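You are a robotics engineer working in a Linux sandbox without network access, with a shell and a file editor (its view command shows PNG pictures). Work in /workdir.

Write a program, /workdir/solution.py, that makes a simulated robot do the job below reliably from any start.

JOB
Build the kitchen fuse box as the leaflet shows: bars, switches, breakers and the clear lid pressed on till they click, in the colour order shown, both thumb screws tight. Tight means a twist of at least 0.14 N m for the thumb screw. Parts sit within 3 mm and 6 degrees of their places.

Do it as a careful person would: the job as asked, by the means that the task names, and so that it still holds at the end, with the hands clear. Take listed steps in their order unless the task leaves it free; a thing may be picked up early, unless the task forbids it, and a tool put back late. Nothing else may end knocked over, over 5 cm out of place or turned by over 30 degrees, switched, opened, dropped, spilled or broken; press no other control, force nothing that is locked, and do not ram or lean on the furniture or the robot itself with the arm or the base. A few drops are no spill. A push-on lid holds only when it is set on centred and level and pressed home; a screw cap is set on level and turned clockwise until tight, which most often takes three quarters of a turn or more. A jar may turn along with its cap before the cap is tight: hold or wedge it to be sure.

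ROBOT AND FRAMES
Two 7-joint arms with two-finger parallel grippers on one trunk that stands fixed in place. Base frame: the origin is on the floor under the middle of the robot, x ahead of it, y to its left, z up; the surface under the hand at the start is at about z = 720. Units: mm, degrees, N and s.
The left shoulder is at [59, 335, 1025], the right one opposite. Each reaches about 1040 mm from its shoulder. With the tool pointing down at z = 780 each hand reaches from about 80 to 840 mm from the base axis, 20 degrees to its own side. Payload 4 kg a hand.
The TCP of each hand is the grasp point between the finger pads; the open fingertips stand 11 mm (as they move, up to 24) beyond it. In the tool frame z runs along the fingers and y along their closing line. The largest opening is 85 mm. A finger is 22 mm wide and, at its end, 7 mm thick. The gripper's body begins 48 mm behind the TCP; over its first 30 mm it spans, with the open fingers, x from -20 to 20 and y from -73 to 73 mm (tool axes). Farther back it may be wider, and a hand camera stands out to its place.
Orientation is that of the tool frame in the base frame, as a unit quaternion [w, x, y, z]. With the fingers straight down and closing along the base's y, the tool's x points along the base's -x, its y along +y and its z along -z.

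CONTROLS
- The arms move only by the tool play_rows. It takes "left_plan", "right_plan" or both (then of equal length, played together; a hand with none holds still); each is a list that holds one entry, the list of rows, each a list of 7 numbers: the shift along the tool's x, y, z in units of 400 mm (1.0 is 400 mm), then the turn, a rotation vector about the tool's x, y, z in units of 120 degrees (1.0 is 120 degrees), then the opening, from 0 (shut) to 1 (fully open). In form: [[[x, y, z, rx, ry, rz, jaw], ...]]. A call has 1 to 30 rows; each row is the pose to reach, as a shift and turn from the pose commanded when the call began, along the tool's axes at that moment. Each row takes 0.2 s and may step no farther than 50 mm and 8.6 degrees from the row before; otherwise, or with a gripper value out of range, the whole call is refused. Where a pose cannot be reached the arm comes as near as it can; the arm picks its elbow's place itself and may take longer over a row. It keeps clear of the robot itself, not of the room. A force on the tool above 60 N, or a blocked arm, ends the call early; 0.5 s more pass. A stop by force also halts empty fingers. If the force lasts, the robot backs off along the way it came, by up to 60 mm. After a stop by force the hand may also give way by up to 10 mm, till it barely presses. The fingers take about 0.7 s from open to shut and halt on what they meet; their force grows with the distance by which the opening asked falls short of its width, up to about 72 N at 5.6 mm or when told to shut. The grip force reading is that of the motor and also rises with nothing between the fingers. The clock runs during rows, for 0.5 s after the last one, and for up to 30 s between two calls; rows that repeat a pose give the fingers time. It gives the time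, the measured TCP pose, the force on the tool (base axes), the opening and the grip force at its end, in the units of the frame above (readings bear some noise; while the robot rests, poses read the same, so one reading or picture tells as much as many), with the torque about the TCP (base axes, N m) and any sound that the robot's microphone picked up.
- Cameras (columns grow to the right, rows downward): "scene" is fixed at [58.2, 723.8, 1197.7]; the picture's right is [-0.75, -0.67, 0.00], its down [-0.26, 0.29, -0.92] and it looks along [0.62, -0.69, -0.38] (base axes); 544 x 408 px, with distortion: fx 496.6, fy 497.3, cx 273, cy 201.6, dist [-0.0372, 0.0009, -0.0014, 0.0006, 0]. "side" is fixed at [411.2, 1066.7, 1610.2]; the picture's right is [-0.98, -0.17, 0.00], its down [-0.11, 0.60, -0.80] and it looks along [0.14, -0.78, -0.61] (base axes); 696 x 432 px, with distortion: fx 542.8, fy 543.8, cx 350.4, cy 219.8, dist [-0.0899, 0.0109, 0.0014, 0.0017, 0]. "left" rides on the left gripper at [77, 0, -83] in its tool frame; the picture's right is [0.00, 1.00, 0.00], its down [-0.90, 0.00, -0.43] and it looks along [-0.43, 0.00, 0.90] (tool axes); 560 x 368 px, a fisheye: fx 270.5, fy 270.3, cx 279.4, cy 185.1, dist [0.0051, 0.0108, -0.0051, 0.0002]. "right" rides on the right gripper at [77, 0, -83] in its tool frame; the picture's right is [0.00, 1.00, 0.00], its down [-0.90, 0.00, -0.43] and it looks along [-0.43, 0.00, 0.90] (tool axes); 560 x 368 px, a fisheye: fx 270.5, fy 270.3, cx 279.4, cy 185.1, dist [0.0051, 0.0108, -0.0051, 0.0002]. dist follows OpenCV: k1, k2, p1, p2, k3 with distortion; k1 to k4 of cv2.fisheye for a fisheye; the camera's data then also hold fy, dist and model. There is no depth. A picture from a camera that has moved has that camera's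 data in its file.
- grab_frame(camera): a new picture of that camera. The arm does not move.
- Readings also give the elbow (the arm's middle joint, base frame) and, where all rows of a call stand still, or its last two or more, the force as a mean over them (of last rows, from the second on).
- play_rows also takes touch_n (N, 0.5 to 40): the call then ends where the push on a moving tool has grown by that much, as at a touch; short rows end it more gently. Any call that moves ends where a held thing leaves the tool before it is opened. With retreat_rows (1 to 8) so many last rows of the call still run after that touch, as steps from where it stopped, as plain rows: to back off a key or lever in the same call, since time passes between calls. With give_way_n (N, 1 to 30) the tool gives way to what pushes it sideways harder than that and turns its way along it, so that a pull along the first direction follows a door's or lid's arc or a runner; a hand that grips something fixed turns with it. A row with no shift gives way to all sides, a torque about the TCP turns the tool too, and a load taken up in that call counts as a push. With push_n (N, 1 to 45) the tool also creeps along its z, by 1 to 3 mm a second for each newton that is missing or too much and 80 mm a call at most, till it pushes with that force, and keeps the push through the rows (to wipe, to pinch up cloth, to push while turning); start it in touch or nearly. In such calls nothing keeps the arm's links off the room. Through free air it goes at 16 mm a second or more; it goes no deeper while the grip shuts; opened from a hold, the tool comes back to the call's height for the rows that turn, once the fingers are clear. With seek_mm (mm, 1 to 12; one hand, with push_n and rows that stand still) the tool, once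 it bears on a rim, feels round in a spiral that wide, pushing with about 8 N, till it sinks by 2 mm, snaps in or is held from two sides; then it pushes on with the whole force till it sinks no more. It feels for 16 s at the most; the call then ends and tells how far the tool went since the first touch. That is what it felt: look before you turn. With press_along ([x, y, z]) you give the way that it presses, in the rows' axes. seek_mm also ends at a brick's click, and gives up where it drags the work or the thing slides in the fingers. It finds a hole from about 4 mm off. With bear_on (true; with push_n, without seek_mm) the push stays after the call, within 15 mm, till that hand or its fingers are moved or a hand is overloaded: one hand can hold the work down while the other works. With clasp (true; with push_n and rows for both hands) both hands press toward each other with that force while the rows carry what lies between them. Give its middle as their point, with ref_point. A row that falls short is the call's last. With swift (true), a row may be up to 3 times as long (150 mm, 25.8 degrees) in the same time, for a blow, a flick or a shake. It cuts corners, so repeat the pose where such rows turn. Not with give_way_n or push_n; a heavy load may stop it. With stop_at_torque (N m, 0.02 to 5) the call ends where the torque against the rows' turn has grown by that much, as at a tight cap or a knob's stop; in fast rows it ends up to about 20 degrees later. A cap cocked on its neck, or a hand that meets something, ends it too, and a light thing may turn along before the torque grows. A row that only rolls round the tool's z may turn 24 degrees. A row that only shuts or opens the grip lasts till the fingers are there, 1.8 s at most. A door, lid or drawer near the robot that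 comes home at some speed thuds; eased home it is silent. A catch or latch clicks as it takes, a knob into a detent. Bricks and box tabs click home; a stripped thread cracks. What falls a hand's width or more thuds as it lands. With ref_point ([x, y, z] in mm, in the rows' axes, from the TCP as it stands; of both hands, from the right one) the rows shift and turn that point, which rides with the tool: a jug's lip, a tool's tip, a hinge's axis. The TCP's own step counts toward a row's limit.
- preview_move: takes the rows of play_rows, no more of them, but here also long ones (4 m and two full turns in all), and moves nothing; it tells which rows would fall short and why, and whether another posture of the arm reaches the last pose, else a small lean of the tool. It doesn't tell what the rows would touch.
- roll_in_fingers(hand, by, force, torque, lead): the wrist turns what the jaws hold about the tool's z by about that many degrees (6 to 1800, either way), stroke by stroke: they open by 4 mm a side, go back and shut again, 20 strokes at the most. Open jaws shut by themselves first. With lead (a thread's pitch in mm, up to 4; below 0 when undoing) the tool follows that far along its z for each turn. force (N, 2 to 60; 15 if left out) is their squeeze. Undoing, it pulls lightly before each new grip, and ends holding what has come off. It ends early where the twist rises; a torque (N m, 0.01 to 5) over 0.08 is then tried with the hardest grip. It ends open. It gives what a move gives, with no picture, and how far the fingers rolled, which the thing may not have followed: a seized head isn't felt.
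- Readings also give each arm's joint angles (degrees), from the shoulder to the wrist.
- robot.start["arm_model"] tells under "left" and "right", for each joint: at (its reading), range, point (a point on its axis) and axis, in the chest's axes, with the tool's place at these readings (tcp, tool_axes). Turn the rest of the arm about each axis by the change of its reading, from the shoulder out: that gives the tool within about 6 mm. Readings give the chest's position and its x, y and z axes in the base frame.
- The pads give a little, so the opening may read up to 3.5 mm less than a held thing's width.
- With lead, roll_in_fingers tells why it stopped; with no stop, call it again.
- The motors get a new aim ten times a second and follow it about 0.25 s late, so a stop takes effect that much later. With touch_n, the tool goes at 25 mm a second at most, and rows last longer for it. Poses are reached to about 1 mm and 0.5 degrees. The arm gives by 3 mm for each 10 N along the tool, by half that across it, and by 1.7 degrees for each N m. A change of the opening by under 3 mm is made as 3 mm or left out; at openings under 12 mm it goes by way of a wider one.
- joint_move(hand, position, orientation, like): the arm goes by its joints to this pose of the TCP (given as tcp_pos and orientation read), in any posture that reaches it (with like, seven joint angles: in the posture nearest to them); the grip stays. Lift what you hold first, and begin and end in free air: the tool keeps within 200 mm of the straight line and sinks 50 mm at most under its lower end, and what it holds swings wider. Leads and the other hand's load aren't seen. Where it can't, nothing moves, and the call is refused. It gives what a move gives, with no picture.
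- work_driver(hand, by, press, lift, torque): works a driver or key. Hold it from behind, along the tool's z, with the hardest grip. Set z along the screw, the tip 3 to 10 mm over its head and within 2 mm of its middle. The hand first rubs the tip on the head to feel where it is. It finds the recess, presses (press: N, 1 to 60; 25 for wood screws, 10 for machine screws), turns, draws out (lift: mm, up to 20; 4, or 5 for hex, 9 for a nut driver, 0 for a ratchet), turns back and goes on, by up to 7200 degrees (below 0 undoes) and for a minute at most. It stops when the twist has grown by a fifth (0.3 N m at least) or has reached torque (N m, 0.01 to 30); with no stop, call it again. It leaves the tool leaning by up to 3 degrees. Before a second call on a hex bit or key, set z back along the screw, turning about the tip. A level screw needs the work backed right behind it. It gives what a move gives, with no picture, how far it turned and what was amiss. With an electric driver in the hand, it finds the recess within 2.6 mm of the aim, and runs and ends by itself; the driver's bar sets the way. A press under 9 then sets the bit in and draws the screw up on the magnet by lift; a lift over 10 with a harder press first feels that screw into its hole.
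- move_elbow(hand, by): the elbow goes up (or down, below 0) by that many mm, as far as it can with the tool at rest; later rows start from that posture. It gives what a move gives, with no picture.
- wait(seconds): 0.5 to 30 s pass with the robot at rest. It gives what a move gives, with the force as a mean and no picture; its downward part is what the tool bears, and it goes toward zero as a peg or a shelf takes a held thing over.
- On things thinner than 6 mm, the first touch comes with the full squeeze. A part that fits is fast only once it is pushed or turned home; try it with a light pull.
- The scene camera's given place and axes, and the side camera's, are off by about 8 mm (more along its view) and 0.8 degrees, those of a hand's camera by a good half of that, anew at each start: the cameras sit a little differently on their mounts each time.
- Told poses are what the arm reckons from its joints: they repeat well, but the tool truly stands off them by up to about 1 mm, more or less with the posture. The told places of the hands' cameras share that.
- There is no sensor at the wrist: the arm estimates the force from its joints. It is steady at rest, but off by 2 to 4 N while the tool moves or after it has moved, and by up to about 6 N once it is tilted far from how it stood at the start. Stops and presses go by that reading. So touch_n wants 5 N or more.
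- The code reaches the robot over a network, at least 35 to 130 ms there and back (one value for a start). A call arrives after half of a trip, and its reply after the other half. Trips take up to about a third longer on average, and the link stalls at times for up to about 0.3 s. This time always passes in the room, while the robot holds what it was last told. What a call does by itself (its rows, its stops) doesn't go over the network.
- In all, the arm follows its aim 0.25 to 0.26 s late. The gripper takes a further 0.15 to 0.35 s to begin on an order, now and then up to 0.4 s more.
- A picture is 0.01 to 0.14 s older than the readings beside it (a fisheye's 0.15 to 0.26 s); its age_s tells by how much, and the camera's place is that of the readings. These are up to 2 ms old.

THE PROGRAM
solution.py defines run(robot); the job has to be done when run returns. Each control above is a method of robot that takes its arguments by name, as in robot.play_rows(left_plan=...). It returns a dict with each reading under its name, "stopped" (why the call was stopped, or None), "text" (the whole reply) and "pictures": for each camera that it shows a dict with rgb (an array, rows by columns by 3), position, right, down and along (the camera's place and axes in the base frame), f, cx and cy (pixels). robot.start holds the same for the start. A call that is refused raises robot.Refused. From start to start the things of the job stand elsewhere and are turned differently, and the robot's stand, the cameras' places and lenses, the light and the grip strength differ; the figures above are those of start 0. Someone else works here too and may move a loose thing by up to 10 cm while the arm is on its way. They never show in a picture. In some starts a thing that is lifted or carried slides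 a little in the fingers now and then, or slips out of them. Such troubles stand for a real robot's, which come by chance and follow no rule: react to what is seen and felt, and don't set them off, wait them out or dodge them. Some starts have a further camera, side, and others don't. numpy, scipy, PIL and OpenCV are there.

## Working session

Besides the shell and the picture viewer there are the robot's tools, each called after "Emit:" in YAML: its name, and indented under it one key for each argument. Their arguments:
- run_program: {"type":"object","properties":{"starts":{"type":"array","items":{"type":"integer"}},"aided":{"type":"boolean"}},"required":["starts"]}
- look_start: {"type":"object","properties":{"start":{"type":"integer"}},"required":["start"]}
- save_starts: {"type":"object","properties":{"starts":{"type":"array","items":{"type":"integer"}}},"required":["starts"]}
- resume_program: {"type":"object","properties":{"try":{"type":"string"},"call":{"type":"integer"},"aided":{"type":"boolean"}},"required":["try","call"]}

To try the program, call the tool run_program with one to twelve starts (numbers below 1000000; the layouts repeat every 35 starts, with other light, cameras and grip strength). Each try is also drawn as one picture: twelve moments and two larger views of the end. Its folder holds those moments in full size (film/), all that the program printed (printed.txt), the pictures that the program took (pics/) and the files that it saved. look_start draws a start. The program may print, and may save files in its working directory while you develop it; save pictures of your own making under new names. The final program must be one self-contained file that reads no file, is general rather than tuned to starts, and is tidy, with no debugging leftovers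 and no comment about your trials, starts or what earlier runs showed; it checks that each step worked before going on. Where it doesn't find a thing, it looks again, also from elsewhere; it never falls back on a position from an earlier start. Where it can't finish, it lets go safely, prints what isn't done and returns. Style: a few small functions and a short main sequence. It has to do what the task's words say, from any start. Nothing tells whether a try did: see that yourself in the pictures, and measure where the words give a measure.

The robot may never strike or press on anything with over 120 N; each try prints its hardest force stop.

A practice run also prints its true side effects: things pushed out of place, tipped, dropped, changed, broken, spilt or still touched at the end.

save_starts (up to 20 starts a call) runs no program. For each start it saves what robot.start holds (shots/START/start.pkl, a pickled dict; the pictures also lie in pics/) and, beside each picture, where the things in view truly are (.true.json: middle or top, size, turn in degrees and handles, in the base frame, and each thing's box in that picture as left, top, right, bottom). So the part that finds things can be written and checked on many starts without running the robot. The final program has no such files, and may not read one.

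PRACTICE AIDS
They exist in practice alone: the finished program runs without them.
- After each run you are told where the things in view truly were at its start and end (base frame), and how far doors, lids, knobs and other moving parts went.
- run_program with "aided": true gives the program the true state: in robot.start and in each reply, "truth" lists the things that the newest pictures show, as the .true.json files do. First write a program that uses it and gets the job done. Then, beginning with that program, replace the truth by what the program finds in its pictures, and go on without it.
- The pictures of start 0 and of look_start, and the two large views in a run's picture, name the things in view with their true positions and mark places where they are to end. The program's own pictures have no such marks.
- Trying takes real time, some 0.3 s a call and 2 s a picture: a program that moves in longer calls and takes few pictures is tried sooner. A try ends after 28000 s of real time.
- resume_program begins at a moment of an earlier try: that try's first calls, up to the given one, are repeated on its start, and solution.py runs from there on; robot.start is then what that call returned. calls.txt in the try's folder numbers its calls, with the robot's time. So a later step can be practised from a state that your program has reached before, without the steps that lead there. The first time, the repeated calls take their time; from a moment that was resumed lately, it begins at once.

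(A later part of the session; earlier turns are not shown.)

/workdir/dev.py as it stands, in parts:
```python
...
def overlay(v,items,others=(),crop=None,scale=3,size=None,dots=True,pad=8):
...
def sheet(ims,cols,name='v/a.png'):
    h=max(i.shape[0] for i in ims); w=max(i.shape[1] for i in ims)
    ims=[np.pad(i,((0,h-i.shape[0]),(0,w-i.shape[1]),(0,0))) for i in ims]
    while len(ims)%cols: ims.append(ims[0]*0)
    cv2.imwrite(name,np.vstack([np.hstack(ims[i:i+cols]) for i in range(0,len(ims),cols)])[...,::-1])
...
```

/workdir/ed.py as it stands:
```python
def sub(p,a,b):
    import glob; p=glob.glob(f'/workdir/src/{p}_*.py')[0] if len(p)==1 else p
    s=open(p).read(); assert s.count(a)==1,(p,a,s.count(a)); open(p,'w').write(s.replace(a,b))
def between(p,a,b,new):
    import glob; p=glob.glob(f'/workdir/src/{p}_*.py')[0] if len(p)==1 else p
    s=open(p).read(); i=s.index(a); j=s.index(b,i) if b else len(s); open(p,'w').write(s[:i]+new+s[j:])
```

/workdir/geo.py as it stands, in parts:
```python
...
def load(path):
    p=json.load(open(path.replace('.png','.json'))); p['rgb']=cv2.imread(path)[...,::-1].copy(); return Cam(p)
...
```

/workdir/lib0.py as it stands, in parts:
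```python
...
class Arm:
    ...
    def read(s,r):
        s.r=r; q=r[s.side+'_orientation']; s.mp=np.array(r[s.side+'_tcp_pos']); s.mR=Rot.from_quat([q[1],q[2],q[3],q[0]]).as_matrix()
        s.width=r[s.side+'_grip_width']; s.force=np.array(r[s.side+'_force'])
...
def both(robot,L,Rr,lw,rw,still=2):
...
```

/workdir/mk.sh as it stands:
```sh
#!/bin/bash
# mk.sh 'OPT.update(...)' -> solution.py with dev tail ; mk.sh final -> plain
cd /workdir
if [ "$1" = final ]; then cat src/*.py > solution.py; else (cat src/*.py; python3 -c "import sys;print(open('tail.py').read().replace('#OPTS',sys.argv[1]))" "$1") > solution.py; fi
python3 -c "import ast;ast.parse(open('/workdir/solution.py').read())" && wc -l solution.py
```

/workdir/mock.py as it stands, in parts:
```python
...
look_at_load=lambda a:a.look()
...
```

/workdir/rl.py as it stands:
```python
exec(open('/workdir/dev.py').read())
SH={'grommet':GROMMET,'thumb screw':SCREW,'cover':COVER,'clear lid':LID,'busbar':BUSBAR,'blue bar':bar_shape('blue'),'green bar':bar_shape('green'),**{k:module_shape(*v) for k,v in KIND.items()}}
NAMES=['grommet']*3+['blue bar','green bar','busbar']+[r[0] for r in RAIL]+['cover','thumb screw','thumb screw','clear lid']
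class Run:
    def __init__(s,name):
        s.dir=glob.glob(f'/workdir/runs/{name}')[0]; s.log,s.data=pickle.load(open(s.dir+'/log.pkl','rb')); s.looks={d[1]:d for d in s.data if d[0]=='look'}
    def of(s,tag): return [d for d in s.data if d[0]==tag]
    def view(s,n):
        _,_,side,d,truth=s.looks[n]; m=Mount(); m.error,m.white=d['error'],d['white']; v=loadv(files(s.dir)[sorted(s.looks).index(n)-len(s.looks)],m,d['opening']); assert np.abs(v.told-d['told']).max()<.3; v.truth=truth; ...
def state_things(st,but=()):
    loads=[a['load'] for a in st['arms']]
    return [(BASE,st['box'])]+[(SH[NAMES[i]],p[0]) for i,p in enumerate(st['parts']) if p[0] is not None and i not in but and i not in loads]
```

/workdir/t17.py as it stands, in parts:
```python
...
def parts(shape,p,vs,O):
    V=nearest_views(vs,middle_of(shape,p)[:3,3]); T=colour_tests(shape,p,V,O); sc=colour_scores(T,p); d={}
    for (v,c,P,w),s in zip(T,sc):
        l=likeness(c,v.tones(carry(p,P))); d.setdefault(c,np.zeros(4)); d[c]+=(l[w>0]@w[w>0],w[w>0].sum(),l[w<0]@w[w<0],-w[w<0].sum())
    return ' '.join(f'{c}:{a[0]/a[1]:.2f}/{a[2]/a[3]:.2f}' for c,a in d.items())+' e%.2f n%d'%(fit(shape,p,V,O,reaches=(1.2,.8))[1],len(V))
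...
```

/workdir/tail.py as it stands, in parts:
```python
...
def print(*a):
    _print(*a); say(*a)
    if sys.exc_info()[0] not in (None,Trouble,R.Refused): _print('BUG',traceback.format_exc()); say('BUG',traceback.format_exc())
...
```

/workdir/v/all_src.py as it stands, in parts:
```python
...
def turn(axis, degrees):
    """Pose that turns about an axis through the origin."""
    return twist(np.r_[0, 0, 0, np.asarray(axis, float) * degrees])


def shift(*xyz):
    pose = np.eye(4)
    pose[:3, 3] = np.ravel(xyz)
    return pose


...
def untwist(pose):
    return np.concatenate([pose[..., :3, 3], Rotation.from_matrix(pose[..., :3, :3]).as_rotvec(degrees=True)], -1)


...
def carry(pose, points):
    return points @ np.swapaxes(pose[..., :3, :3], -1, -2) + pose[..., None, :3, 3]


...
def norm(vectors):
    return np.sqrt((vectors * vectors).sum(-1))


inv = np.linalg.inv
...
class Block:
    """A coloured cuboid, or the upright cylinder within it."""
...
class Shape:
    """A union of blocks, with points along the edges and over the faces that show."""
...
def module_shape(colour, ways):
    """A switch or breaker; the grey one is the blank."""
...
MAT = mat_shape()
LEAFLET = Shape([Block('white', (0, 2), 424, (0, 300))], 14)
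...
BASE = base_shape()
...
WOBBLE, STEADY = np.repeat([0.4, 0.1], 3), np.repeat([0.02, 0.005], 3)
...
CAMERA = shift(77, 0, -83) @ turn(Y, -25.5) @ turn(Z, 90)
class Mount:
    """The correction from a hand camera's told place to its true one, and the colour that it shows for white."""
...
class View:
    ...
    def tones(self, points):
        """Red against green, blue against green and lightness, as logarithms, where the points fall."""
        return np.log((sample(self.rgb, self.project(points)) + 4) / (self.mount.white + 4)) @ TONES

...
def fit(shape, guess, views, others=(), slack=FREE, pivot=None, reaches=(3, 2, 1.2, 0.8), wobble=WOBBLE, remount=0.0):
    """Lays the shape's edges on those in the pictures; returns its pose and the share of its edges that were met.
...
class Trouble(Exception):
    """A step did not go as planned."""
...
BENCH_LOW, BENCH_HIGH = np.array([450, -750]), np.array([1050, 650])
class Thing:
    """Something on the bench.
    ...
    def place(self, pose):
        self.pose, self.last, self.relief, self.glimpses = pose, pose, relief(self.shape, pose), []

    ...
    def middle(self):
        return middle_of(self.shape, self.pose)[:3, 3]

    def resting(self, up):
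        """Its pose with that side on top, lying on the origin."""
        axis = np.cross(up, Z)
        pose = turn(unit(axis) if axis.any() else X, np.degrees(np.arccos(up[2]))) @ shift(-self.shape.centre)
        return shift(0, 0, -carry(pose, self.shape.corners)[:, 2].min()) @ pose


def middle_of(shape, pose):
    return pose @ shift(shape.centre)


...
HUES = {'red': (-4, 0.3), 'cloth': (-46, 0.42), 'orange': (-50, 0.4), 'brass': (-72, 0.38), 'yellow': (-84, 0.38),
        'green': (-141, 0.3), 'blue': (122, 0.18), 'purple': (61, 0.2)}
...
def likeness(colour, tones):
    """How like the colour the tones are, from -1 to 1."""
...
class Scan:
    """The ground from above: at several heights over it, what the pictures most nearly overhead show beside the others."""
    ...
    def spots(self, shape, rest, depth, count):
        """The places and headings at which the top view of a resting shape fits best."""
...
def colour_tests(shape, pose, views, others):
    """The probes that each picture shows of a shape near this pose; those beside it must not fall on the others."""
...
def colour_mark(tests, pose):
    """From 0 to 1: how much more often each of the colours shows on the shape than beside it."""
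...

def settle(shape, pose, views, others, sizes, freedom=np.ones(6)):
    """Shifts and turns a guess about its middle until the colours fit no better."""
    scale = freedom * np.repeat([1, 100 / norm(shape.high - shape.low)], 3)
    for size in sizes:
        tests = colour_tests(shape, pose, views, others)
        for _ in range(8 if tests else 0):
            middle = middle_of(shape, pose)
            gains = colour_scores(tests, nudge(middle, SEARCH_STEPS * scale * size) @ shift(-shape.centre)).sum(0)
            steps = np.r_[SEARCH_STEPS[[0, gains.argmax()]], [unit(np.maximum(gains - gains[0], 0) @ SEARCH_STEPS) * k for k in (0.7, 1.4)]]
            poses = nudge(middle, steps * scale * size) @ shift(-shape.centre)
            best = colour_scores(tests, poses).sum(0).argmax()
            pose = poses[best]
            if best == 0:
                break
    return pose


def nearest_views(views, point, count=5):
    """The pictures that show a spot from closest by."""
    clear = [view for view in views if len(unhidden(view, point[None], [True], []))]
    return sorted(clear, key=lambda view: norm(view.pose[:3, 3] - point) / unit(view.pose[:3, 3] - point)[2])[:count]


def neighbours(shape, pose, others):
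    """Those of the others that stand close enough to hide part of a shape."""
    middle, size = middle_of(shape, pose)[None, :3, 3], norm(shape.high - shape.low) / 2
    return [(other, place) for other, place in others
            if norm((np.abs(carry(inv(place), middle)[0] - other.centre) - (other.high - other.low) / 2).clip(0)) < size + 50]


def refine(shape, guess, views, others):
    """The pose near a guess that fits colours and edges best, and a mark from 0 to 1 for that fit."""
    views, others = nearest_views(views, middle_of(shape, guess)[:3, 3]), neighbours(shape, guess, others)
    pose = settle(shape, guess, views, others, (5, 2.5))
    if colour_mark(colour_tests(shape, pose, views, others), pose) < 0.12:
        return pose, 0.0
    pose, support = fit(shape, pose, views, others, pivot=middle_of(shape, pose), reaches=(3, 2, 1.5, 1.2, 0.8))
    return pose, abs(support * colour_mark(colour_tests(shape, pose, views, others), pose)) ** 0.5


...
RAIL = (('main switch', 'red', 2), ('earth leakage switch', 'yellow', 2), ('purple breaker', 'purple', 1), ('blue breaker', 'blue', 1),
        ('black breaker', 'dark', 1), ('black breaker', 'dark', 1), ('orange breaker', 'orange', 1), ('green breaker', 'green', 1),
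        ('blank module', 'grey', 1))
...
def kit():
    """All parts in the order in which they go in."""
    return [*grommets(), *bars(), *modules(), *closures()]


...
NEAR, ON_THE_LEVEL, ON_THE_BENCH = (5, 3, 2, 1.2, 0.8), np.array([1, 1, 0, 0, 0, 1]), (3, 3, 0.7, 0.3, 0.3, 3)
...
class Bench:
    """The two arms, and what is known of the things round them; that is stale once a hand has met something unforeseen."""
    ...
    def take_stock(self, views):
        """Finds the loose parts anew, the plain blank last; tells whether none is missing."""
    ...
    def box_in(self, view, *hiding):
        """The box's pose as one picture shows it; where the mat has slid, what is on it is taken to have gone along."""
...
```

```bash
cd /workdir && cat dev.py | head -40; cat > t80.py <<'E'
# offline survey of a run; prints candidates for the named shapes
import sys
exec(open('/workdir/rl.py').read())
def bench_for(r):
    st=r.of('state')[0][3]; b=Bench.__new__(Bench); b.parts=kit(); b.mat,b.base=Thing('mat',MAT),Thing('base',BASE); b.stale=False
    class A: load=None
    b.arms=[A(),A()]; b.mat.place(st['box']); b.base.place(st['box'])
    b.scenery=[Thing(n,LEAFLET if n=='leaflet' else Shape([Block('',*zip(m-h,m+h)) for m,h in bl],0),pose) for n,bl,pose in st['scenery']]
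    ns=sorted(r.looks)[:12]; mounts={}
    for a,side in zip(st['arms'],('left','right')):
        m=Mount(); m.error,m.white=a['error'],a['white']; mounts[side]=m
    views=[r.view(n) for n in ns]
    for v in views: v.mount=mounts[v.side]
    return b,views,st
if __name__=='__main__':
    r=Run(sys.argv[1]); b,views,st=bench_for(r)
    names={id(p.shape):p.name for p in b.parts}; _ref=refine
    def refine(shape,guess,views,others):
        pose,mark=_ref(shape,guess,views,others)
        if names.get(id(shape)) in sys.argv[2:] and mark>.25:
            vs=nearest_views(views,middle_of(shape,pose)[:3,3]); tests=colour_tests(shape,pose,vs,neighbours(shape,pose,others)); sums=collections.defaultdict(lambda: np.zeros((2, 2)))
            for view, colour, points, weights in tests:
                hits = likeness(colour, view.tones(carry(pose, points))) / 2 + 0.5
                sums[colour] += np.array([hits, 0 * hits + 1]) @ np.c_[weights, -weights].clip(0)
            print(names[id(shape)],middle_of(shape,pose)[:3,3].round(),pose[2,:3].round(1),f'mark {mark:.2f} col {colour_mark(tests,pose):.2f}',{k:(round(v[0,0]/(v[1,0]+.025),2),round(v[0,1]/(v[1,1]+.025),2),round(v[1,0],2)) for k,v in sums.items()})
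        return pose,mark
    b.take_stock(views)
    for p in b.parts: print(p.name,None if p.pose is None else p.middle.round())
E
OMP_NUM_THREADS=1 timeout 400 python3 t80.py 036_start213 "orange breaker" "blank module" 2>&1 | sed 's/np.float64//g' | tail -45
```

```text
import os,glob,json,pickle,sys,time
import numpy as np, cv2
def source(): return ''.join(open(f).read() for f in sorted(glob.glob('/workdir/'+os.environ.get('SRC','src')+'/*.py')))
exec(compile(source(),'all_src','exec'),globals())
open('/workdir/v/all_src.py','w').write(source())
def files(run): return [f for f in sorted(glob.glob(f'{run}/pics/*.png'),key=lambda f:int(f.split('/')[-1].split('_')[0])) if '/000_' not in f]
def loadv(f,mount=None,opening=85.2):
    p=json.load(open(f.replace('.png','.json'))); p['rgb']=cv2.imread(f)[...,::-1].copy()
    v=View(p,mount or Mount(),opening); v.name=f; return v
def rundir(s): return glob.glob(f'/workdir/runs/00[6-9]_start{s}')[0]
def truth(s):
    th={}
    for f in glob.glob(f'/workdir/shots/{s}/pics/*.true.json'):
        for t in json.load(open(f))['things']: th[(t['name'],tuple(t['centre']))]=t
    return list(th.values())
def y0of(s): return [t for t in truth(s) if t['name']=='busbar'][0]['centre'][1]-20
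def survey(s,cal=True):
    M={k:Mount() for k in('left','right')}
    if cal:
        for k,e in pickle.load(open('/workdir/v/mounts.pkl','rb'))[s].items(): M[k].error=e
    return [loadv(f,M['left' if 'left' in f else 'right']) for f in files(rundir(s))],M
def overlay(v,items,others=(),crop=None,scale=3,size=None,dots=True,pad=8):
    pts=[]
    for k,(s,T) in enumerate(items):
        keep=seen_edges(v,s,T,[i for j,i in enumerate(items) if j!=k]+list(others))
        P=carry(T,s.edge[keep]); A=s.edge_along[keep]@T[:3,:3].T
        pts.append(np.stack([v.project(P-.5*A),v.project(P+.5*A)],1))
    pts=np.vstack(pts)
    if crop is None:
        q=pts.reshape(-1,2) if len(pts) else np.array([[0,0],[560,368]])
        crop=(*np.maximum(q.min(0)-pad,0).astype(int),*np.minimum(q.max(0)+pad,[560,368]).astype(int))
    x0,y0,x1,y1=crop
    if size: scale=min(size[0]/(x1-x0),size[1]/(y1-y0))
    M=np.array([[scale,0,(0.5-x0)*scale-.5],[0,scale,(0.5-y0)*scale-.5]])
    im=cv2.warpAffine(v.rgb.clip(0,255).astype(np.uint8),M,size or (int((x1-x0)*scale),int((y1-y0)*scale)),flags=cv2.INTER_CUBIC)
    if dots:
        for a,b in pts@M[:,:2].T+M[:,2]: cv2.line(im,tuple((a*16).astype(int)),tuple((b*16).astype(int)),(255,0,255),1,cv2.LINE_AA,4)
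    return im
def sheet(ims,cols,name='v/a.png'):
    h=max(i.shape[0] for i in ims); w=max(i.shape[1] for i in ims)
orange breaker [ 653. -286.  769.] [0. 0. 1.] mark 0.38 col 0.26 {np.str_('white'): ((0.95), (0.19), (1.42)), np.str_('orange'): ((0.0), (0.0), (0.89))}
orange breaker [ 653. -286.  768.] [-0. -0.  1.] mark 0.43 col 0.26 {np.str_('white'): ((0.98), (0.2), (1.43)), np.str_('orange'): ((0.0), (0.0), (0.94))}
orange breaker [ 755. -281.  769.] [-0. -0.  1.] mark 0.37 col 0.22 {np.str_('white'): ((0.91), (0.43), (1.45)), np.str_('orange'): ((0.0), (0.0), (0.68))}
orange breaker [ 755. -281.  769.] [-0.  0.  1.] mark 0.30 col 0.19 {np.str_('white'): ((0.84), (0.41), (1.45)), np.str_('orange'): ((0.0), (0.0), (0.75))}
orange breaker [ 653. -286.  768.] [-0. -0.  1.] mark 0.43 col 0.26 {np.str_('white'): ((0.98), (0.2), (1.43)), np.str_('orange'): ((0.0), (0.0), (0.94))}
orange breaker [ 653. -286.  769.] [-0.  0.  1.] mark 0.38 col 0.26 {np.str_('white'): ((0.95), (0.19), (1.42)), np.str_('orange'): ((0.0), (0.0), (0.89))}
orange breaker [ 501. -426.  734.] [ 0.1  1.  -0.2] mark 0.54 col 0.56 {np.str_('white'): ((0.93), (0.1), (1.29)), np.str_('orange'): ((0.0), (0.0), (0.21))}
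orange breaker [ 501. -426.  734.] [-0.1 -1.  -0.2] mark 0.50 col 0.52 {np.str_('white'): ((0.93), (0.09), (1.31)), np.str_('orange'): ((0.0), (0.0), (0.28))}
orange breaker [ 642. -362.  758.] [-0.  1.  0.] mark 0.49 col 0.44 {np.str_('white'): ((0.97), (0.32), (1.9)), np.str_('orange'): ((0.06), (0.03), (0.43))}
orange breaker [ 642. -362.  758.] [ 0. -1.  0.] mark 0.54 col 0.49 {np.str_('white'): ((0.97), (0.32), (1.88)), np.str_('orange'): ((0.17), (0.07), (0.41))}
orange breaker [ 643. -360.  755.] [0. 1. 0.] mark 0.38 col 0.39 {np.str_('white'): ((0.97), (0.38), (1.92)), np.str_('orange'): ((0.05), (0.03), (0.45))}
orange breaker [ 642. -362.  758.] [ 0. -1.  0.] mark 0.54 col 0.49 {np.str_('white'): ((0.97), (0.32), (1.88)), np.str_('orange'): ((0.17), (0.07), (0.41))}
blank module [ 933. -347.  750.] [ 0.1 -0.1  1. ] mark 0.40 col 0.75 {np.str_('grey'): ((0.92), (0.17), (0.88))}
blank module [ 654. -418.  750.] [ 0.1  0.9 -0.4] mark 0.28 col 0.40 {np.str_('grey'): ((0.62), (0.22), (2.09))}
blank module [ 654. -425.  745.] [0.  1.  0.2] mark 0.26 col 0.38 {np.str_('grey'): ((0.61), (0.23), (2.1))}
blank module [ 933. -347.  750.] [ 0.1 -0.1  1. ] mark 0.40 col 0.75 {np.str_('grey'): ((0.92), (0.17), (0.88))}
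blank module [ 931. -343.  734.] [0.2 1.  0.2] mark 0.33 col 0.59 {np.str_('grey'): ((0.75), (0.16), (0.43))}
blank module [ 930. -329.  731.] [0.1 1.  0.1] mark 0.37 col 0.64 {np.str_('grey'): ((0.77), (0.13), (0.57))}
blank module [461.  56. 783.] [-0.  -0.1  1. ] mark 0.27 col 0.40 {np.str_('grey'): ((0.67), (0.28), (1.17))}
blank module [ 652. -418.  746.] [ 0.1  1.  -0.2] mark 0.29 col 0.42 {np.str_('grey'): ((0.63), (0.21), (2.04))}
blank module [ 654. -418.  750.] [ 0.1  0.9 -0.4] mark 0.28 col 0.40 {np.str_('grey'): ((0.62), (0.22), (2.09))}
blank module [ 653. -416.  764.] [ 0. -0.  1.] mark 0.63 col 0.63 {np.str_('grey'): ((0.69), (0.07), (2.25))}
blank module [ 654. -425.  745.] [0.  1.  0.2] mark 0.26 col 0.38 {np.str_('grey'): ((0.61), (0.23), (2.1))}
blank module [ 657. -420.  764.] [-0.1 -0.1  1. ] mark 0.34 col 0.50 {np.str_('grey'): ((0.71), (0.21), (2.31))}
grommet [541.  -6. 746.]
grommet [541. -70. 746.]
grommet [493.  64. 725.]
blue bar [ 541. -258.  739.]
green bar [ 539. -345.  739.]
busbar [592. -21. 743.]
main switch [ 754. -226.  770.]
earth leakage switch [ 642. -362.  750.]
purple breaker [ 755. -416.  770.]
blue breaker [ 653. -216.  770.]
black breaker [ 653. -286.  770.]
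black breaker [ 755. -326.  770.]
orange breaker [ 501. -426.  734.]
green breaker [ 755. -281.  770.]
blank module [ 653. -415.  765.]
cover [707. 243. 748.]
thumb screw [ 552. -160.  742.]
thumb screw [ 836. -111.  727.]
clear lid [567. 244. 746.]
```

```bash
cd /workdir && cat > t81.py <<'E'
import sys
src=open('/workdir/t80.py').read().split("if __name__")[0]; exec(src)
r=Run('036_start213'); b,views,st=bench_for(r)
shape=module_shape('orange',1); pose=shift(652.9,-415.5,732)@turn(Z,0)
others=[(SH[NAMES[i]],p[0]) for i,p in enumerate(st['parts']) if i not in(12,14)]
vs=nearest_views(views,middle_of(shape,pose)[:3,3]); print([v.mount.white for v in vs[:1]])
for q in (pose,pose@turn(Z,180)):
    p,m=refine(shape,q,views,[]); print(untwist(p).round(1),m)
for v,c,pts,w in colour_tests(shape,pose,vs,[]):
    if c=='orange':
        t=v.tones(carry(pose,pts[w>0])); print(v.n,len(t),'hue',np.percentile(np.degrees(np.arctan2(t[:,1],t[:,0])),[20,50,80]).round(),'depth',np.percentile(norm(t[:,:2]),[20,50,80]).round(2),likeness(c,t).mean().round(2))
ims=[overlay(v,[(shape,pose)],size=(400,400),dots=False,pad=25) for v in vs[:4]]
lying=st['parts'][12][0]; vs=nearest_views(views,middle_of(shape,lying)[:3,3]); ims+=[overlay(v,[(shape,lying)],size=(400,400),dots=False,pad=25) for v in vs[:4]]
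sheet(ims,4)
scan=Scan(views,[b.mat],[*b.scenery,b.base],BENCH_LOW,BENCH_HIGH-(100,0)); t=b.parts[12]
for d in(1,3): print([s[:2,3].round() for s in scan.spots(shape,t.resting(Z),d,8)])
E
OMP_NUM_THREADS=1 timeout 400 python3 t81.py 2>&1 | tail -20
```

```text
[array([173.29, 159.17, 144.62], dtype=float32)]
[ 652.8 -415.7  730.8   -0.     0.1    0.1] 0.5546177730671329
[ 652.8 -415.7  731.     0.2   -0.2 -179.9] 0.4203097088111336
41 18 hue [-53. -47. -38.] depth [0.17 0.37 0.56] -0.15
47 18 hue [-66. -54. -46.] depth [0.4  0.63 0.97] 0.21
55 20 hue [-54. -53. -45.] depth [0.2  0.51 0.64] 0.21
65 16 hue [-44. -40. -30.] depth [0.15 0.28 0.35] -0.55
59 3 hue [-50. -47. -44.] depth [0.34 0.46 0.62] 0.16
[array([ 756., -282.]), array([ 657., -285.]), array([ 654., -417.]), array([ 696., -282.]), array([ 756., -216.]), array([ 723., -249.]), array([ 756., -324.]), array([699., 375.])]
[array([ 651., -285.]), array([ 756., -279.]), array([ 756., -417.]), array([627.,  63.]), array([ 756., -219.]), array([ 726., -249.]), array([ 651., -417.]), array([ 756., -327.])]
```

View /workdir/v/a.png

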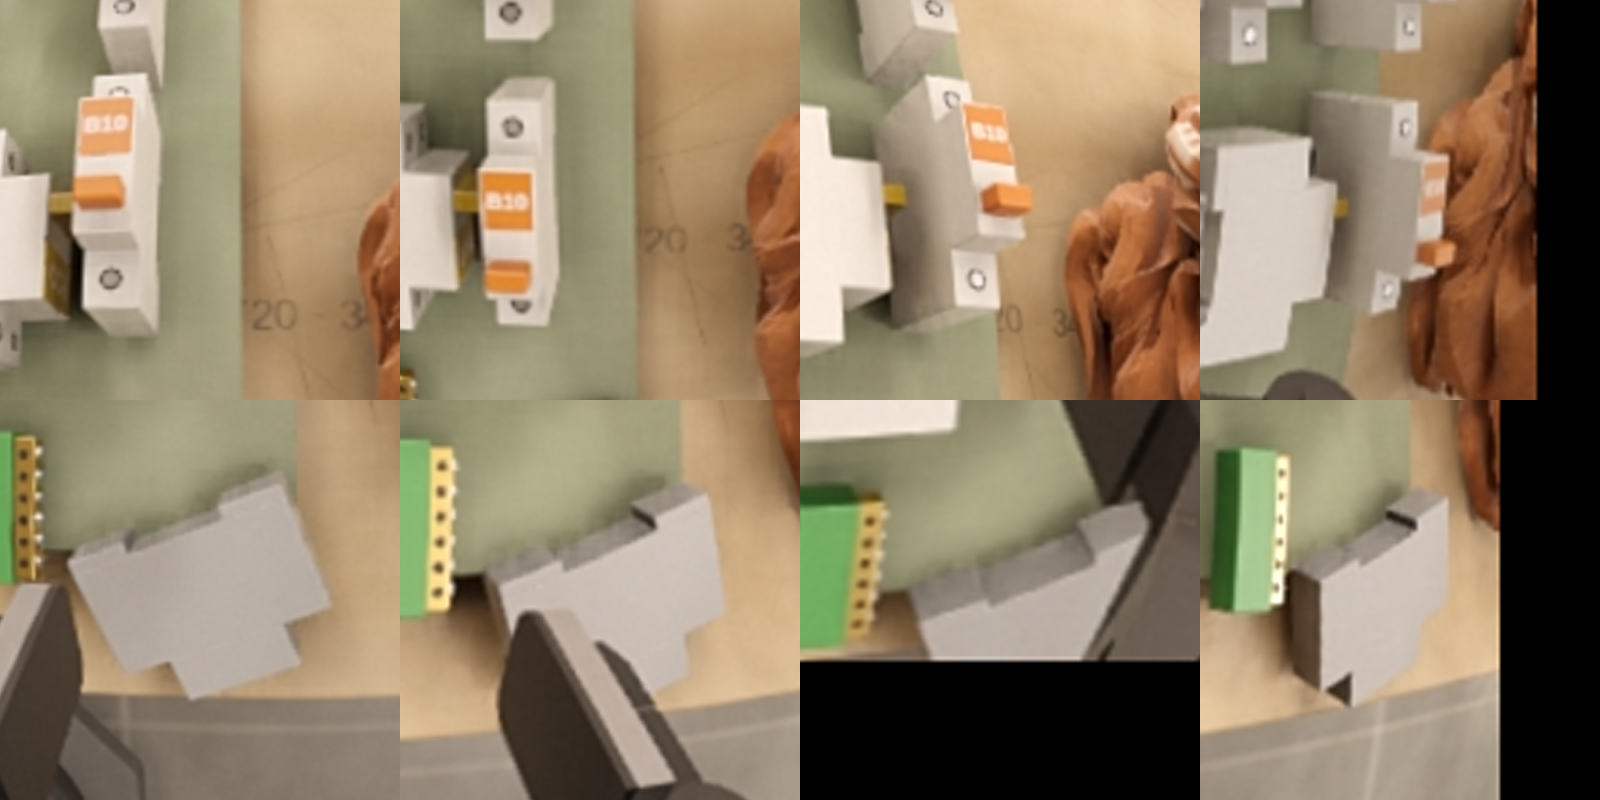

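```bash
cd /workdir && cat > t82.py <<'E'
# own-colour and cross-colour hit rates of modules in surveys, searches and sights
import sys
src=open('/workdir/t80.py').read().split("if __name__")[0]; exec(src)
COL=['red','yellow','purple','blue','dark','dark','orange','green','grey']
def rates(i,pose,views,others):
    out={}
    for c in dict.fromkeys(COL[:-1]):
        shape=module_shape(c,2 if i<8 else 1); vs=nearest_views(views,middle_of(shape,pose)[:3,3]); s=np.zeros((2,2))
        for view,colour,points,weights in colour_tests(shape,pose,vs,neighbours(shape,pose,others)):
            if colour==c:
                hits=likeness(colour,view.tones(carry(pose,points)))/2+.5; s+=np.array([hits,0*hits+1])@np.c_[weights,-weights].clip(0)
        out[c]=(s[0,0]/(s[1,0]+1e-9),s[0,1]/(s[1,1]+1e-9),s[1,0])
    return out
rows=[]
for d in sorted(glob.glob(f'/workdir/runs/{sys.argv[1]}')):
    r=Run(d.split('/')[-1]); b,views,st=bench_for(r); jobs=[('survey',i,st,views) for i in range(6,15)]
    states=r.of('state')
    for _,n,i,s0 in r.of('search'):
        nxt=[s for s in states if s[1]>n]
        if 6<=i<15 and nxt:
            ns=[k for k in r.looks if n<k<=nxt[0][1]][:6]; jobs.append(('search',i,nxt[0][3],[r.view(k) for k in ns]))
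    for _,n,i,s0,g,sl in r.of('sight'):
        if 6<=i<15: jobs.append(('sight',i,s0,[r.view(n)]))
    for kind,i,s,vs in jobs:
        pose=s['parts'][i][0]
        if pose is None: continue
        if kind=='sight':
            oth=state_things(s,(i,)); pose=fit(SH[NAMES[i]],pose,vs,neighbours(SH[NAMES[i]],pose,oth),ON_THE_BENCH,middle_of(SH[NAMES[i]],pose),NEAR,STEADY)[0]
        rows.append((d[-3:],kind,COL[i-6],pose[2,2]>.8,rates(i,pose,vs,state_things(s,(i,)))))
pickle.dump(rows,open('/workdir/v/rates.pkl','wb'))
for up in (True,False):
    for kind in ('survey','search','sight'):
        for c in dict.fromkeys(COL):
            rs=[x for x in rows if x[1]==kind and x[2]==c and x[3]==up]
            if not rs: continue
            if up: print('up',kind,c,len(rs),'own',np.sort([x[4].get(c,(9,))[0] for x in rs])[:4].round(2),'cross',sorted([(round(float(v[0]),2),k) for x in rs for k,v in x[4].items() if k!=c])[-2:])
            else:
                for x in rs: print('lying',x[0],kind,c,np.round(x[4].get(c,()),2),'cross',max((round(float(v[0]),2),k) for k,v in x[4].items() if k!=c))
E
OMP_NUM_THREADS=1 timeout 550 python3 t82.py '036_*' 2>&1 | tail -80
```

```text
up survey red 12 own [0.64 0.67 0.68 0.68] cross [(0.02, 'orange'), (0.02, 'orange')]
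up survey yellow 7 own [0.63 0.65 0.69 0.69] cross [(0.06, 'orange'), (0.07, 'orange')]
up survey purple 12 own [0.77 0.8  0.81 0.81] cross [(0.01, 'blue'), (0.01, 'blue')]
up survey blue 12 own [0.7  0.74 0.78 0.8 ] cross [(0.01, 'purple'), (0.01, 'purple')]
up survey dark 24 own [0.56 0.57 0.6  0.6 ] cross [(0.0, 'yellow'), (0.0, 'yellow')]
up survey orange 11 own [0.45 0.47 0.48 0.49] cross [(0.1, 'yellow'), (0.11, 'yellow')]
up survey green 12 own [0.52 0.61 0.62 0.63] cross [(0.01, 'yellow'), (0.01, 'yellow')]
up survey grey 8 own [9 9 9 9] cross [(0.09, 'yellow'), (0.47, 'orange')]
up search blue 1 own [0.89] cross [(0.0, 'yellow'), (0.01, 'purple')]
up search dark 2 own [0.75 0.75] cross [(0.0, 'yellow'), (0.0, 'yellow')]
up search orange 1 own [0.43] cross [(0.02, 'red'), (0.05, 'yellow')]
up sight red 12 own [0.76 0.78 0.79 0.79] cross [(0.02, 'orange'), (0.02, 'orange')]
up sight yellow 10 own [0.61 0.77 0.77 0.77] cross [(0.06, 'orange'), (0.06, 'orange')]
up sight purple 12 own [0.81 0.82 0.82 0.82] cross [(0.01, 'red'), (0.01, 'red')]
up sight blue 14 own [0.39 0.66 0.76 0.76] cross [(0.0, 'yellow'), (0.01, 'purple')]
up sight dark 29 own [0.49 0.5  0.56 0.57] cross [(0.0, 'yellow'), (0.0, 'yellow')]
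up sight orange 13 own [0.   0.45 0.51 0.58] cross [(0.17, 'yellow'), (0.22, 'yellow')]
up sight green 13 own [0.   0.59 0.6  0.6 ] cross [(0.01, 'yellow'), (0.2, 'dark')]
up sight grey 9 own [9 9 9 9] cross [(0.01, 'dark'), (0.01, 'green')]
lying 204 survey yellow [0.8  0.1  0.52] cross (0.09, 'orange')
lying 206 survey yellow [0.82 0.08 0.19] cross (0.1, 'orange')
lying 208 survey yellow [0.74 0.01 0.5 ] cross (0.07, 'orange')
lying 213 survey yellow [0.79 0.28 0.38] cross (0.18, 'orange')
lying 214 survey yellow [0.9  0.19 0.31] cross (0.17, 'orange')
lying 213 survey orange [0.   0.   0.21] cross (0.16, 'dark')
lying 207 survey grey [] cross (0.01, 'orange')
lying 208 survey grey [] cross (0.01, 'yellow')
lying 209 survey grey [] cross (0.04, 'dark')
lying 212 survey grey [] cross (0.53, 'dark')
lying 204 search yellow [0.56 0.09 0.37] cross (0.15, 'orange')
lying 206 search yellow [0.78 0.   0.22] cross (0.1, 'orange')
lying 208 search yellow [0.87 0.   0.4 ] cross (0.08, 'orange')
lying 213 search yellow [0.93 0.14 0.26] cross (0.15, 'orange')
lying 214 search yellow [0.82 0.09 0.41] cross (0.15, 'orange')
lying 206 search blue [0.49 0.35 0.81] cross (0.33, 'dark')
lying 214 search dark [0.69 0.03 0.44] cross (0.0, 'yellow')
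lying 214 search dark [0.5  0.07 0.18] cross (0.0, 'yellow')
lying 214 search dark [0.66 0.1  0.37] cross (0.03, 'yellow')
lying 213 search orange [0.01 0.03 0.55] cross (0.17, 'dark')
lying 213 search orange [0.   0.   0.62] cross (0.18, 'dark')
lying 214 search green [0.7  0.   0.12] cross (0.01, 'yellow')
lying 207 search grey [] cross (0.01, 'orange')
lying 208 search grey [] cross (0.01, 'orange')
lying 209 search grey [] cross (0.02, 'dark')
lying 212 search grey [] cross (0.41, 'dark')
lying 214 search grey [] cross (0.02, 'orange')
lying 204 sight yellow [0.97 0.03 0.12] cross (0.07, 'orange')
lying 204 sight yellow [0.89 0.12 0.13] cross (0.12, 'orange')
lying 206 sight yellow [1.   0.01 0.1 ] cross (0.08, 'orange')
lying 206 sight yellow [1.   0.05 0.1 ] cross (0.07, 'orange')
lying 208 sight yellow [1.  0.  0.1] cross (0.07, 'orange')
lying 213 sight yellow [1.   0.02 0.1 ] cross (0.1, 'orange')
lying 213 sight yellow [0.83 0.26 0.2 ] cross (0.18, 'orange')
lying 214 sight yellow [0.99 0.15 0.11] cross (0.11, 'orange')
lying 206 sight blue [0.03 0.   0.1 ] cross (0.53, 'dark')
lying 214 sight dark [1.   0.27 0.1 ] cross (0.0, 'yellow')
lying 214 sight dark [1.   0.11 0.1 ] cross (0.0, 'yellow')
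lying 213 sight orange [0.02 0.   0.1 ] cross (0.01, 'yellow')
lying 213 sight orange [0.   0.   0.18] cross (0.68, 'dark')
lying 213 sight orange [0.   0.   0.18] cross (0.26, 'dark')
lying 214 sight green [0.99 0.01 0.05] cross (0.01, 'yellow')
lying 214 sight green [0.63 0.   0.18] cross (0.01, 'yellow')
lying 207 sight grey [] cross (0.0, 'yellow')
lying 207 sight grey [] cross (0.49, 'dark')
lying 208 sight grey [] cross (0.0, 'yellow')
lying 208 sight grey [] cross (0.55, 'dark')
lying 209 sight grey [] cross (0.0, 'yellow')
lying 209 sight grey [] cross (0.71, 'dark')
lying 212 sight grey [] cross (0.5, 'dark')
lying 214 sight grey [] cross (0.02, 'orange')
lying 214 sight grey [] cross (0.76, 'dark')
```

```bash
cd /workdir && cat ed.py && python3 - <<'E'
from ed import *
sub('f','''    """The pose near a guess that fits colours and edges best, and a mark from 0 to 1 for that fit."""''',
'''    """The pose near a guess that fits colours and edges best, and a mark from 0 to 1 for that fit.

    The mark is cut where the shape's hue does not show, as the modules differ in little else.
    """''')
sub('f','''    return pose, abs(support * colour_mark(colour_tests(shape, pose, views, others), pose)) ** 0.5
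''','''    tests = colour_tests(shape, pose, views, others)
    return pose, abs(support * colour_mark(tests, pose)) ** 0.5 * (0.7 if lacks_hue(tests, pose) else 1)
''')
sub('f','''def settle(shape''','''def lacks_hue(tests, pose):
    tests = [test for test in tests if test[1] in HUES]
    return bool(tests) and colour_mark(tests, pose) < 0.1


def settle(shape''')
E
cat > t83.py <<'E'
# offline surveys of all runs against the logged stock; hue marks of loads
import sys
src=open('/workdir/t80.py').read().split("if __name__")[0]; exec(src)
for d in sorted(glob.glob(f'/workdir/runs/{sys.argv[1]}'))[int(sys.argv[2])::2]:
    r=Run(d.split('/')[-1]); b,views,st=bench_for(r); t=time.time(); ok=b.take_stock(views)
    diffs=[]
    for p in b.parts:
        olds=[middle_of(p.shape,s[0])[:3,3] for s,q in zip(st['parts'],b.parts) if q.name==p.name]
        if p.pose is None or min(norm(p.middle-o) for o in olds)>3: diffs.append((p.name,None if p.pose is None else p.middle.round().tolist()))
    print(d[-3:],ok,round(time.time()-t),diffs,flush=True)
E
(OMP_NUM_THREADS=1 timeout 550 python3 t83.py '036_*' 0 > v/o0.txt 2>&1 &  OMP_NUM_THREADS=1 timeout 550 python3 t83.py '036_*' 1 > v/o1.txt 2>&1; wait); cat v/o0.txt v/o1.txt
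```

```text
def sub(p,a,b):
    import glob; p=glob.glob(f'/workdir/src/{p}_*.py')[0] if len(p)==1 else p
    s=open(p).read(); assert s.count(a)==1,(p,a,s.count(a)); open(p,'w').write(s.replace(a,b))
def between(p,a,b,new):
    import glob; p=glob.glob(f'/workdir/src/{p}_*.py')[0] if len(p)==1 else p
    s=open(p).read(); i=s.index(a); j=s.index(b,i) if b else len(s); open(p,'w').write(s[:i]+new+s[j:])
204 True 86 []
206 True 29 []
208 True 48 []
210 True 90 []
212 True 36 []
214 True 52 []
205 True 44 []
207 True 52 []
209 True 30 []
211 True 70 []
213 True 50 [('orange breaker', [653.0, -415.0, 770.0]), ('blank module', [506.0, -424.0, 739.0])]
215 True 35 []
```

```bash
cd /workdir && cat > t84.py <<'E'
import sys
exec(open('/workdir/rl.py').read())
rows=[]
for d in sorted(glob.glob(f'/workdir/runs/{sys.argv[1]}')):
    r=Run(d.split('/')[-1]); boxes={x[1] for x in r.of('box')}
    for _,n,name,c,held,grip in r.of('load'):
        if name in [x[0] for x in RAIL]+['blue bar','green bar'] and n in boxes:
            v=r.view(n); pose=v.tool@held; tests=[t for t in colour_tests(SH[name],pose,[v],[]) if t[1] in HUES]
            if tests: rows.append((round(colour_mark(tests,pose),2),round(float(sum(t[3].clip(0).sum() for t in tests)),2),d[-3:],n,name,round(grip),(inv(held)@CAMERA)[:3,3].round().tolist()))
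rows.sort(); print(len(rows))
for x in rows[:14]: print(x)
E
OMP_NUM_THREADS=1 timeout 500 python3 t84.py '036_*'
```

```text
192
(0.33, 0.18, '212', 595, 'orange breaker', 45, [0.0, 61.0, 176.0])
(0.35, 0.18, '212', 599, 'orange breaker', 45, [-0.0, 61.0, 176.0])
(0.38, 0.16, '204', 486, 'earth leakage switch', 45, [1.0, -114.0, 110.0])
(0.38, 0.16, '204', 490, 'earth leakage switch', 45, [1.0, -114.0, 110.0])
(0.44, 0.21, '210', 267, 'blue bar', 56, [-22.0, -0.0, 144.0])
(0.45, 0.15, '214', 446, 'earth leakage switch', 45, [0.0, -114.0, 111.0])
(0.46, 0.15, '214', 442, 'earth leakage switch', 45, [0.0, -114.0, 110.0])
(0.48, 0.24, '211', 218, 'blue bar', 56, [-52.0, -0.0, 136.0])
(0.51, 0.18, '212', 624, 'green breaker', 45, [-0.0, 61.0, 177.0])
(0.51, 0.18, '215', 513, 'green breaker', 45, [-1.0, 58.0, 175.0])
(0.51, 0.18, '215', 517, 'green breaker', 45, [-1.0, 57.0, 175.0])
(0.51, 0.19, '212', 620, 'green breaker', 45, [-0.0, 61.0, 176.0])
(0.52, 0.24, '214', 261, 'blue bar', 56, [-49.0, 0.0, 137.0])
(0.52, 0.24, '214', 351, 'green bar', 56, [-53.0, -0.0, 135.0])
```

```bash
cd /workdir && python3 - <<'E'
from ed import *
between('k','def confirm_way_round','def feel_in','''def confirm_module(bench, arm, view):
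    """Makes sure by its colours that a module is the right one, the right way round; as shadows can mislead, it is doubted only once."""
    part, poses = arm.load, (view.tool @ arm.held, view.tool @ arm.held @ turn(Z, 180))
    if part.snaps and len(part.twins) == 1 and not part.doubted:
        tests = [colour_tests(part.shape, pose, [view], []) for pose in poses]
        if all(map(lacks_hue, tests, poses)):
            part.doubted = bench.stale = True
            raise Trouble(f'the module in the hand does not look like the {part.name}')
        right, wrong = map(colour_mark, tests, poses)
        if wrong > right + 0.1:
            arm.held, part.doubted = arm.held @ turn(Z, 180), True
            raise Trouble(f'the {part.name} seems to be held back to front')


def aim(bench, arm, seat):
    """The tool pose that brings the load on to its seat, by one picture of both."""
    view = look_at_load(arm)
    confirm_module(bench, arm, view)
    return bench.box_in(view, (arm.load.shape, view.tool @ arm.held)) @ seat @ inv(arm.held)


''')
E
grep -n "confirm_" *.py src/*.py | grep -v "^solution" ; cat > t85.py <<'E'
# confirm_module on logged aim pictures: with the right part, and with each wrong colour
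import sys
exec(open('/workdir/rl.py').read())
class O: pass
res=collections.Counter(); parts={p.name:p for p in kit()}
for d in sorted(glob.glob(f'/workdir/runs/{sys.argv[1]}')):
    r=Run(d.split('/')[-1]); boxes={x[1] for x in r.of('box')}
    for _,n,name,c,held,grip in r.of('load'):
        ways={x[0]:x[2] for x in RAIL}
        if name in ways and n in boxes:
            v=r.view(n)
            for other in [k for k in ways if ways[k]==ways[name] and k!='blank module']:
                a,b=O(),O(); a.load,a.held=parts[other],held; a.load.doubted=False
                try: confirm_module(b,a,v); out='pass'
                except Trouble as t: out='hue' if 'look like' in str(t) else 'round'
                res['right' if other==name else 'taken for black' if 'black' in other else 'wrong',out]+=1
print(res)
E
OMP_NUM_THREADS=1 timeout 400 python3 t85.py '036_*'; ./mk.sh "pass" && (OMP_NUM_THREADS=1 timeout 300 python3 mock.py 0 2>&1 | tail -2)
```

```text
src/k_skills.py:139:def confirm_module(bench, arm, view):
src/k_skills.py:156:    confirm_module(bench, arm, view)
Counter({('wrong', 'hue'): 624, ('right', 'pass'): 192, ('taken for black', 'pass'): 117, ('taken for black', 'round'): 3})
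1911 solution.py
```

```bash
cd /workdir && python3 - <<'E'
from ed import *
sub('f','''def lacks_hue(tests, pose):
    tests = [test for test in tests if test[1] in HUES]''','''def lacks_colour(tests, pose):
    """Whether a shape has colours other than pale ones, and the pictures do not show them."""
    tests = [test for test in tests if test[1] in (*HUES, 'dark')]''')
sub('f','if lacks_hue(tests, pose) else','if lacks_colour(tests, pose) else')
sub('f',"where the shape's hue does not show","where the shape's own colour does not show")
sub('k','lacks_hue','lacks_colour')
E
./mk.sh "pass"; cat mock.py | head -60; (time OMP_NUM_THREADS=1 timeout 500 python3 -u mock.py 0 > v/o0.txt 2>&1) 2>&1 | grep real & OMP_NUM_THREADS=1 timeout 400 python3 t85.py '036_*'; wait; tail -8 v/o0.txt
```

```text
1912 solution.py
exec(open('/workdir/dev.py').read())
class Refused(Exception): pass
class Mock:
    Refused=Refused
    def __init__(s,k):
        s.start=pickle.load(open(f'shots/{k}/start.pkl','rb')); s.r=dict(s.start); s.t=0; s.n=0; s.thing=0; s.kin={d:Kinematics(s.start,d) for d in('left','right')}; s.pose={}; s.swings=0; s.strokes=0
        for d in s.kin:
            T=shift(s.r[d+'_tcp_pos']); T[:3,:3]=Rotation.from_quat(np.roll(s.r[d+'_orientation'],-1)).as_matrix(); s.pose[d]=T
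    def put(s,d,T,like=None):
        s.pose[d]=T; s.r[d+'_tcp_pos']=T[:3,3].tolist(); s.r[d+'_orientation']=np.roll(Rotation.from_matrix(T[:3,:3]).as_quat(),1).tolist()
        J=s.kin[d].postures(T)[0]; old=np.array(s.r[d+'_joint angles'] if like is None else like); j=J[np.abs(J-old).sum(1).argmin()]; s.r[d+'_joint angles']=j
        if like is None and np.abs(j-old).max()>90: print('   joint jump',old.round(),j.round())
        if norm(s.kin[d].line(T))>736: print('   span',norm(s.kin[d].line(T)))
    def play_rows(s,**kw):
        d='left' if 'left_plan' in kw else 'right'; rows=np.array(kw[d+'_plan'][0]); s.n+=1; assert len(rows)<=30
        P=np.r_[[s.pose[d]],s.pose[d]@twist(rows[:,:6]*np.repeat([400,120],3))]; st=apart(P[1:],P[:-1])
        assert norm(st[:,:3]).max()<50 and norm(st[:,3:]).max()<8.6*(1+2*bool(kw.get('swift'))),st
        for T in P[1:]: s.put(d,T)
        w=max(rows[-1,6]*85,s.thing if d==s.side else 0); s.t+=.6+np.maximum(.2,norm(st[:,:3])/25*('touch_n' in kw)).sum()+.8*(len(rows)==1 and w!=s.r[d+'_grip_width']); s.r[d+'_grip_width']=w
        s.r['text']='heard: snap' if 'push_n' in kw else ''; s.r['stopped']=None
        if 'stop_at_torque' in kw:
            s.strokes+=1
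            if s.strokes%28 in(0,23,24,25,26,27): s.put(d,P[1],s.r[d+'_joint angles']); s.r['stopped']='torque'
        return dict(s.r)
    side='left'
    def joint_move(s,hand,position,orientation,like):
        T=shift(position); T[:3,:3]=Rotation.from_quat(np.roll(orientation,-1)).as_matrix(); s.put(hand,T,like); s.t+=2.5; s.swings+=1; s.r['text']=''; return dict(s.r)
    def grab_frame(s,camera):
        p=dict(s.start['pictures'][camera]); C=s.pose[camera]@CAMERA; p.update(position=C[:3,3],right=C[:3,0],down=C[:3,1],along=C[:3,2]); s.pics=getattr(s,'pics',0)+1; return dict(pictures={camera:p})
def survey_(b):
    box,poses=pickle.load(open(f'v/det{K}.pkl','rb')); box=shift(box[0,3],box[1,3],732); list(b.overview((0,0,0))); [list(b.peer(a,box[:3,3],270,CALIBRATION)) for a in b.arms[::-1]]; print('survey',M.t,M.swings)
    b.mat.place(box); b.base.place(box); b.scenery=[Thing('leaflet',LEAFLET,poses[-2]),Thing('s',SURROUNDINGS,box)]
    for p,pose in zip(b.parts,poses): p.place(laid_flat(p.shape,pose)); p.sure=pose[2,2]>.9
Bench.survey=survey_
def search_(b,p):
    arm=min(b.arms,key=lambda arm:norm(arm.kinematics.shoulder-p.middle)); list(b.peer(arm,p.middle,185,ALL_ROUND)); p.sure=True
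Bench.search=search_
def tell_way_up(b,g): g.tumbled=False
Bench.sight=lambda b,p,v,g,*s:p.place(g[0])
Bench.box_in=lambda b,v,*h:b.base.pose
look_at_load=lambda a:a.look()
_pick=pick; _t=tighten
def pick(b,p,h): M.thing,M.side,M.fresh=h.grip.width,h.arm.side,False; print('  hop',p.name,h.arm.side,round(M.t),M.swings) if V else 0; _pick(b,p,h)
def tighten(b,p):
    M.fresh=True; M.thing=19.8; tr=b.travel
    def travel(a,*g): M.side=a.side; tr(a,*g)
    b.travel=travel; _t(b,p); del b.travel
V=len(sys.argv)==2
for K in map(int,sys.argv[1:]):
    M=Mock(K); t=time.time(); run(M); print(K,'sim',round(M.t),'calls',M.n,'pics',M.pics,'swings',M.swings,'cpu',round(time.time()-t),flush=True)
Counter({('wrong', 'hue'): 624, ('right', 'pass'): 192, ('taken for black', 'hue'): 96, ('taken for black', 'pass'): 21, ('taken for black', 'round'): 3})
real	8m20.018s
  hop green bar left 542 21
  hop green bar right 585 23
  hop busbar left 628 24
  hop main switch right 667 25
Trouble: the module in the hand does not look like the main switch
Trouble: matmul: Input operand 0 does not have enough dimensions (has 0, gufunc core with signature (n?,k),(k,m?)->(n?,m?) requires 1)
Trouble: matmul: Input operand 0 does not have enough dimensions (has 0, gufunc core with signature (n?,k),(k,m?)->(n?,m?) requires 1)
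Trouble: matmul: Input operand 0 does not have enough dimensions (has 0, gufunc core with signature (n?,k),(k,m?)->(n?,m?) requires 1)
```

```bash
cd /workdir && sed -i 's/^look_at_load=lambda a:a.look()/look_at_load=lambda a:a.look(); confirm_module=lambda *a:None/' mock.py && ( (OMP_NUM_THREADS=1 timeout 250 python3 -u mock.py 0 2>&1 | tail -2; OMP_NUM_THREADS=1 timeout 300 python3 t83.py '036_start21[0-3]' 1) > v/o0.txt 2>&1 & OMP_NUM_THREADS=1 timeout 550 python3 t83.py '036_*' 0 > v/o1.txt 2>&1; wait); cat v/o0.txt v/o1.txt
```

```text
The fuse box is built.
0 sim 1451 calls 823 pics 109 swings 30 cpu 75
211 True 78 []
213 True 55 [('orange breaker', [653.0, -415.0, 770.0]), ('blank module', [506.0, -424.0, 739.0])]
204 True 110 []
206 True 48 []
208 True 64 []
210 True 100 []
212 True 36 []
214 True 58 []
```

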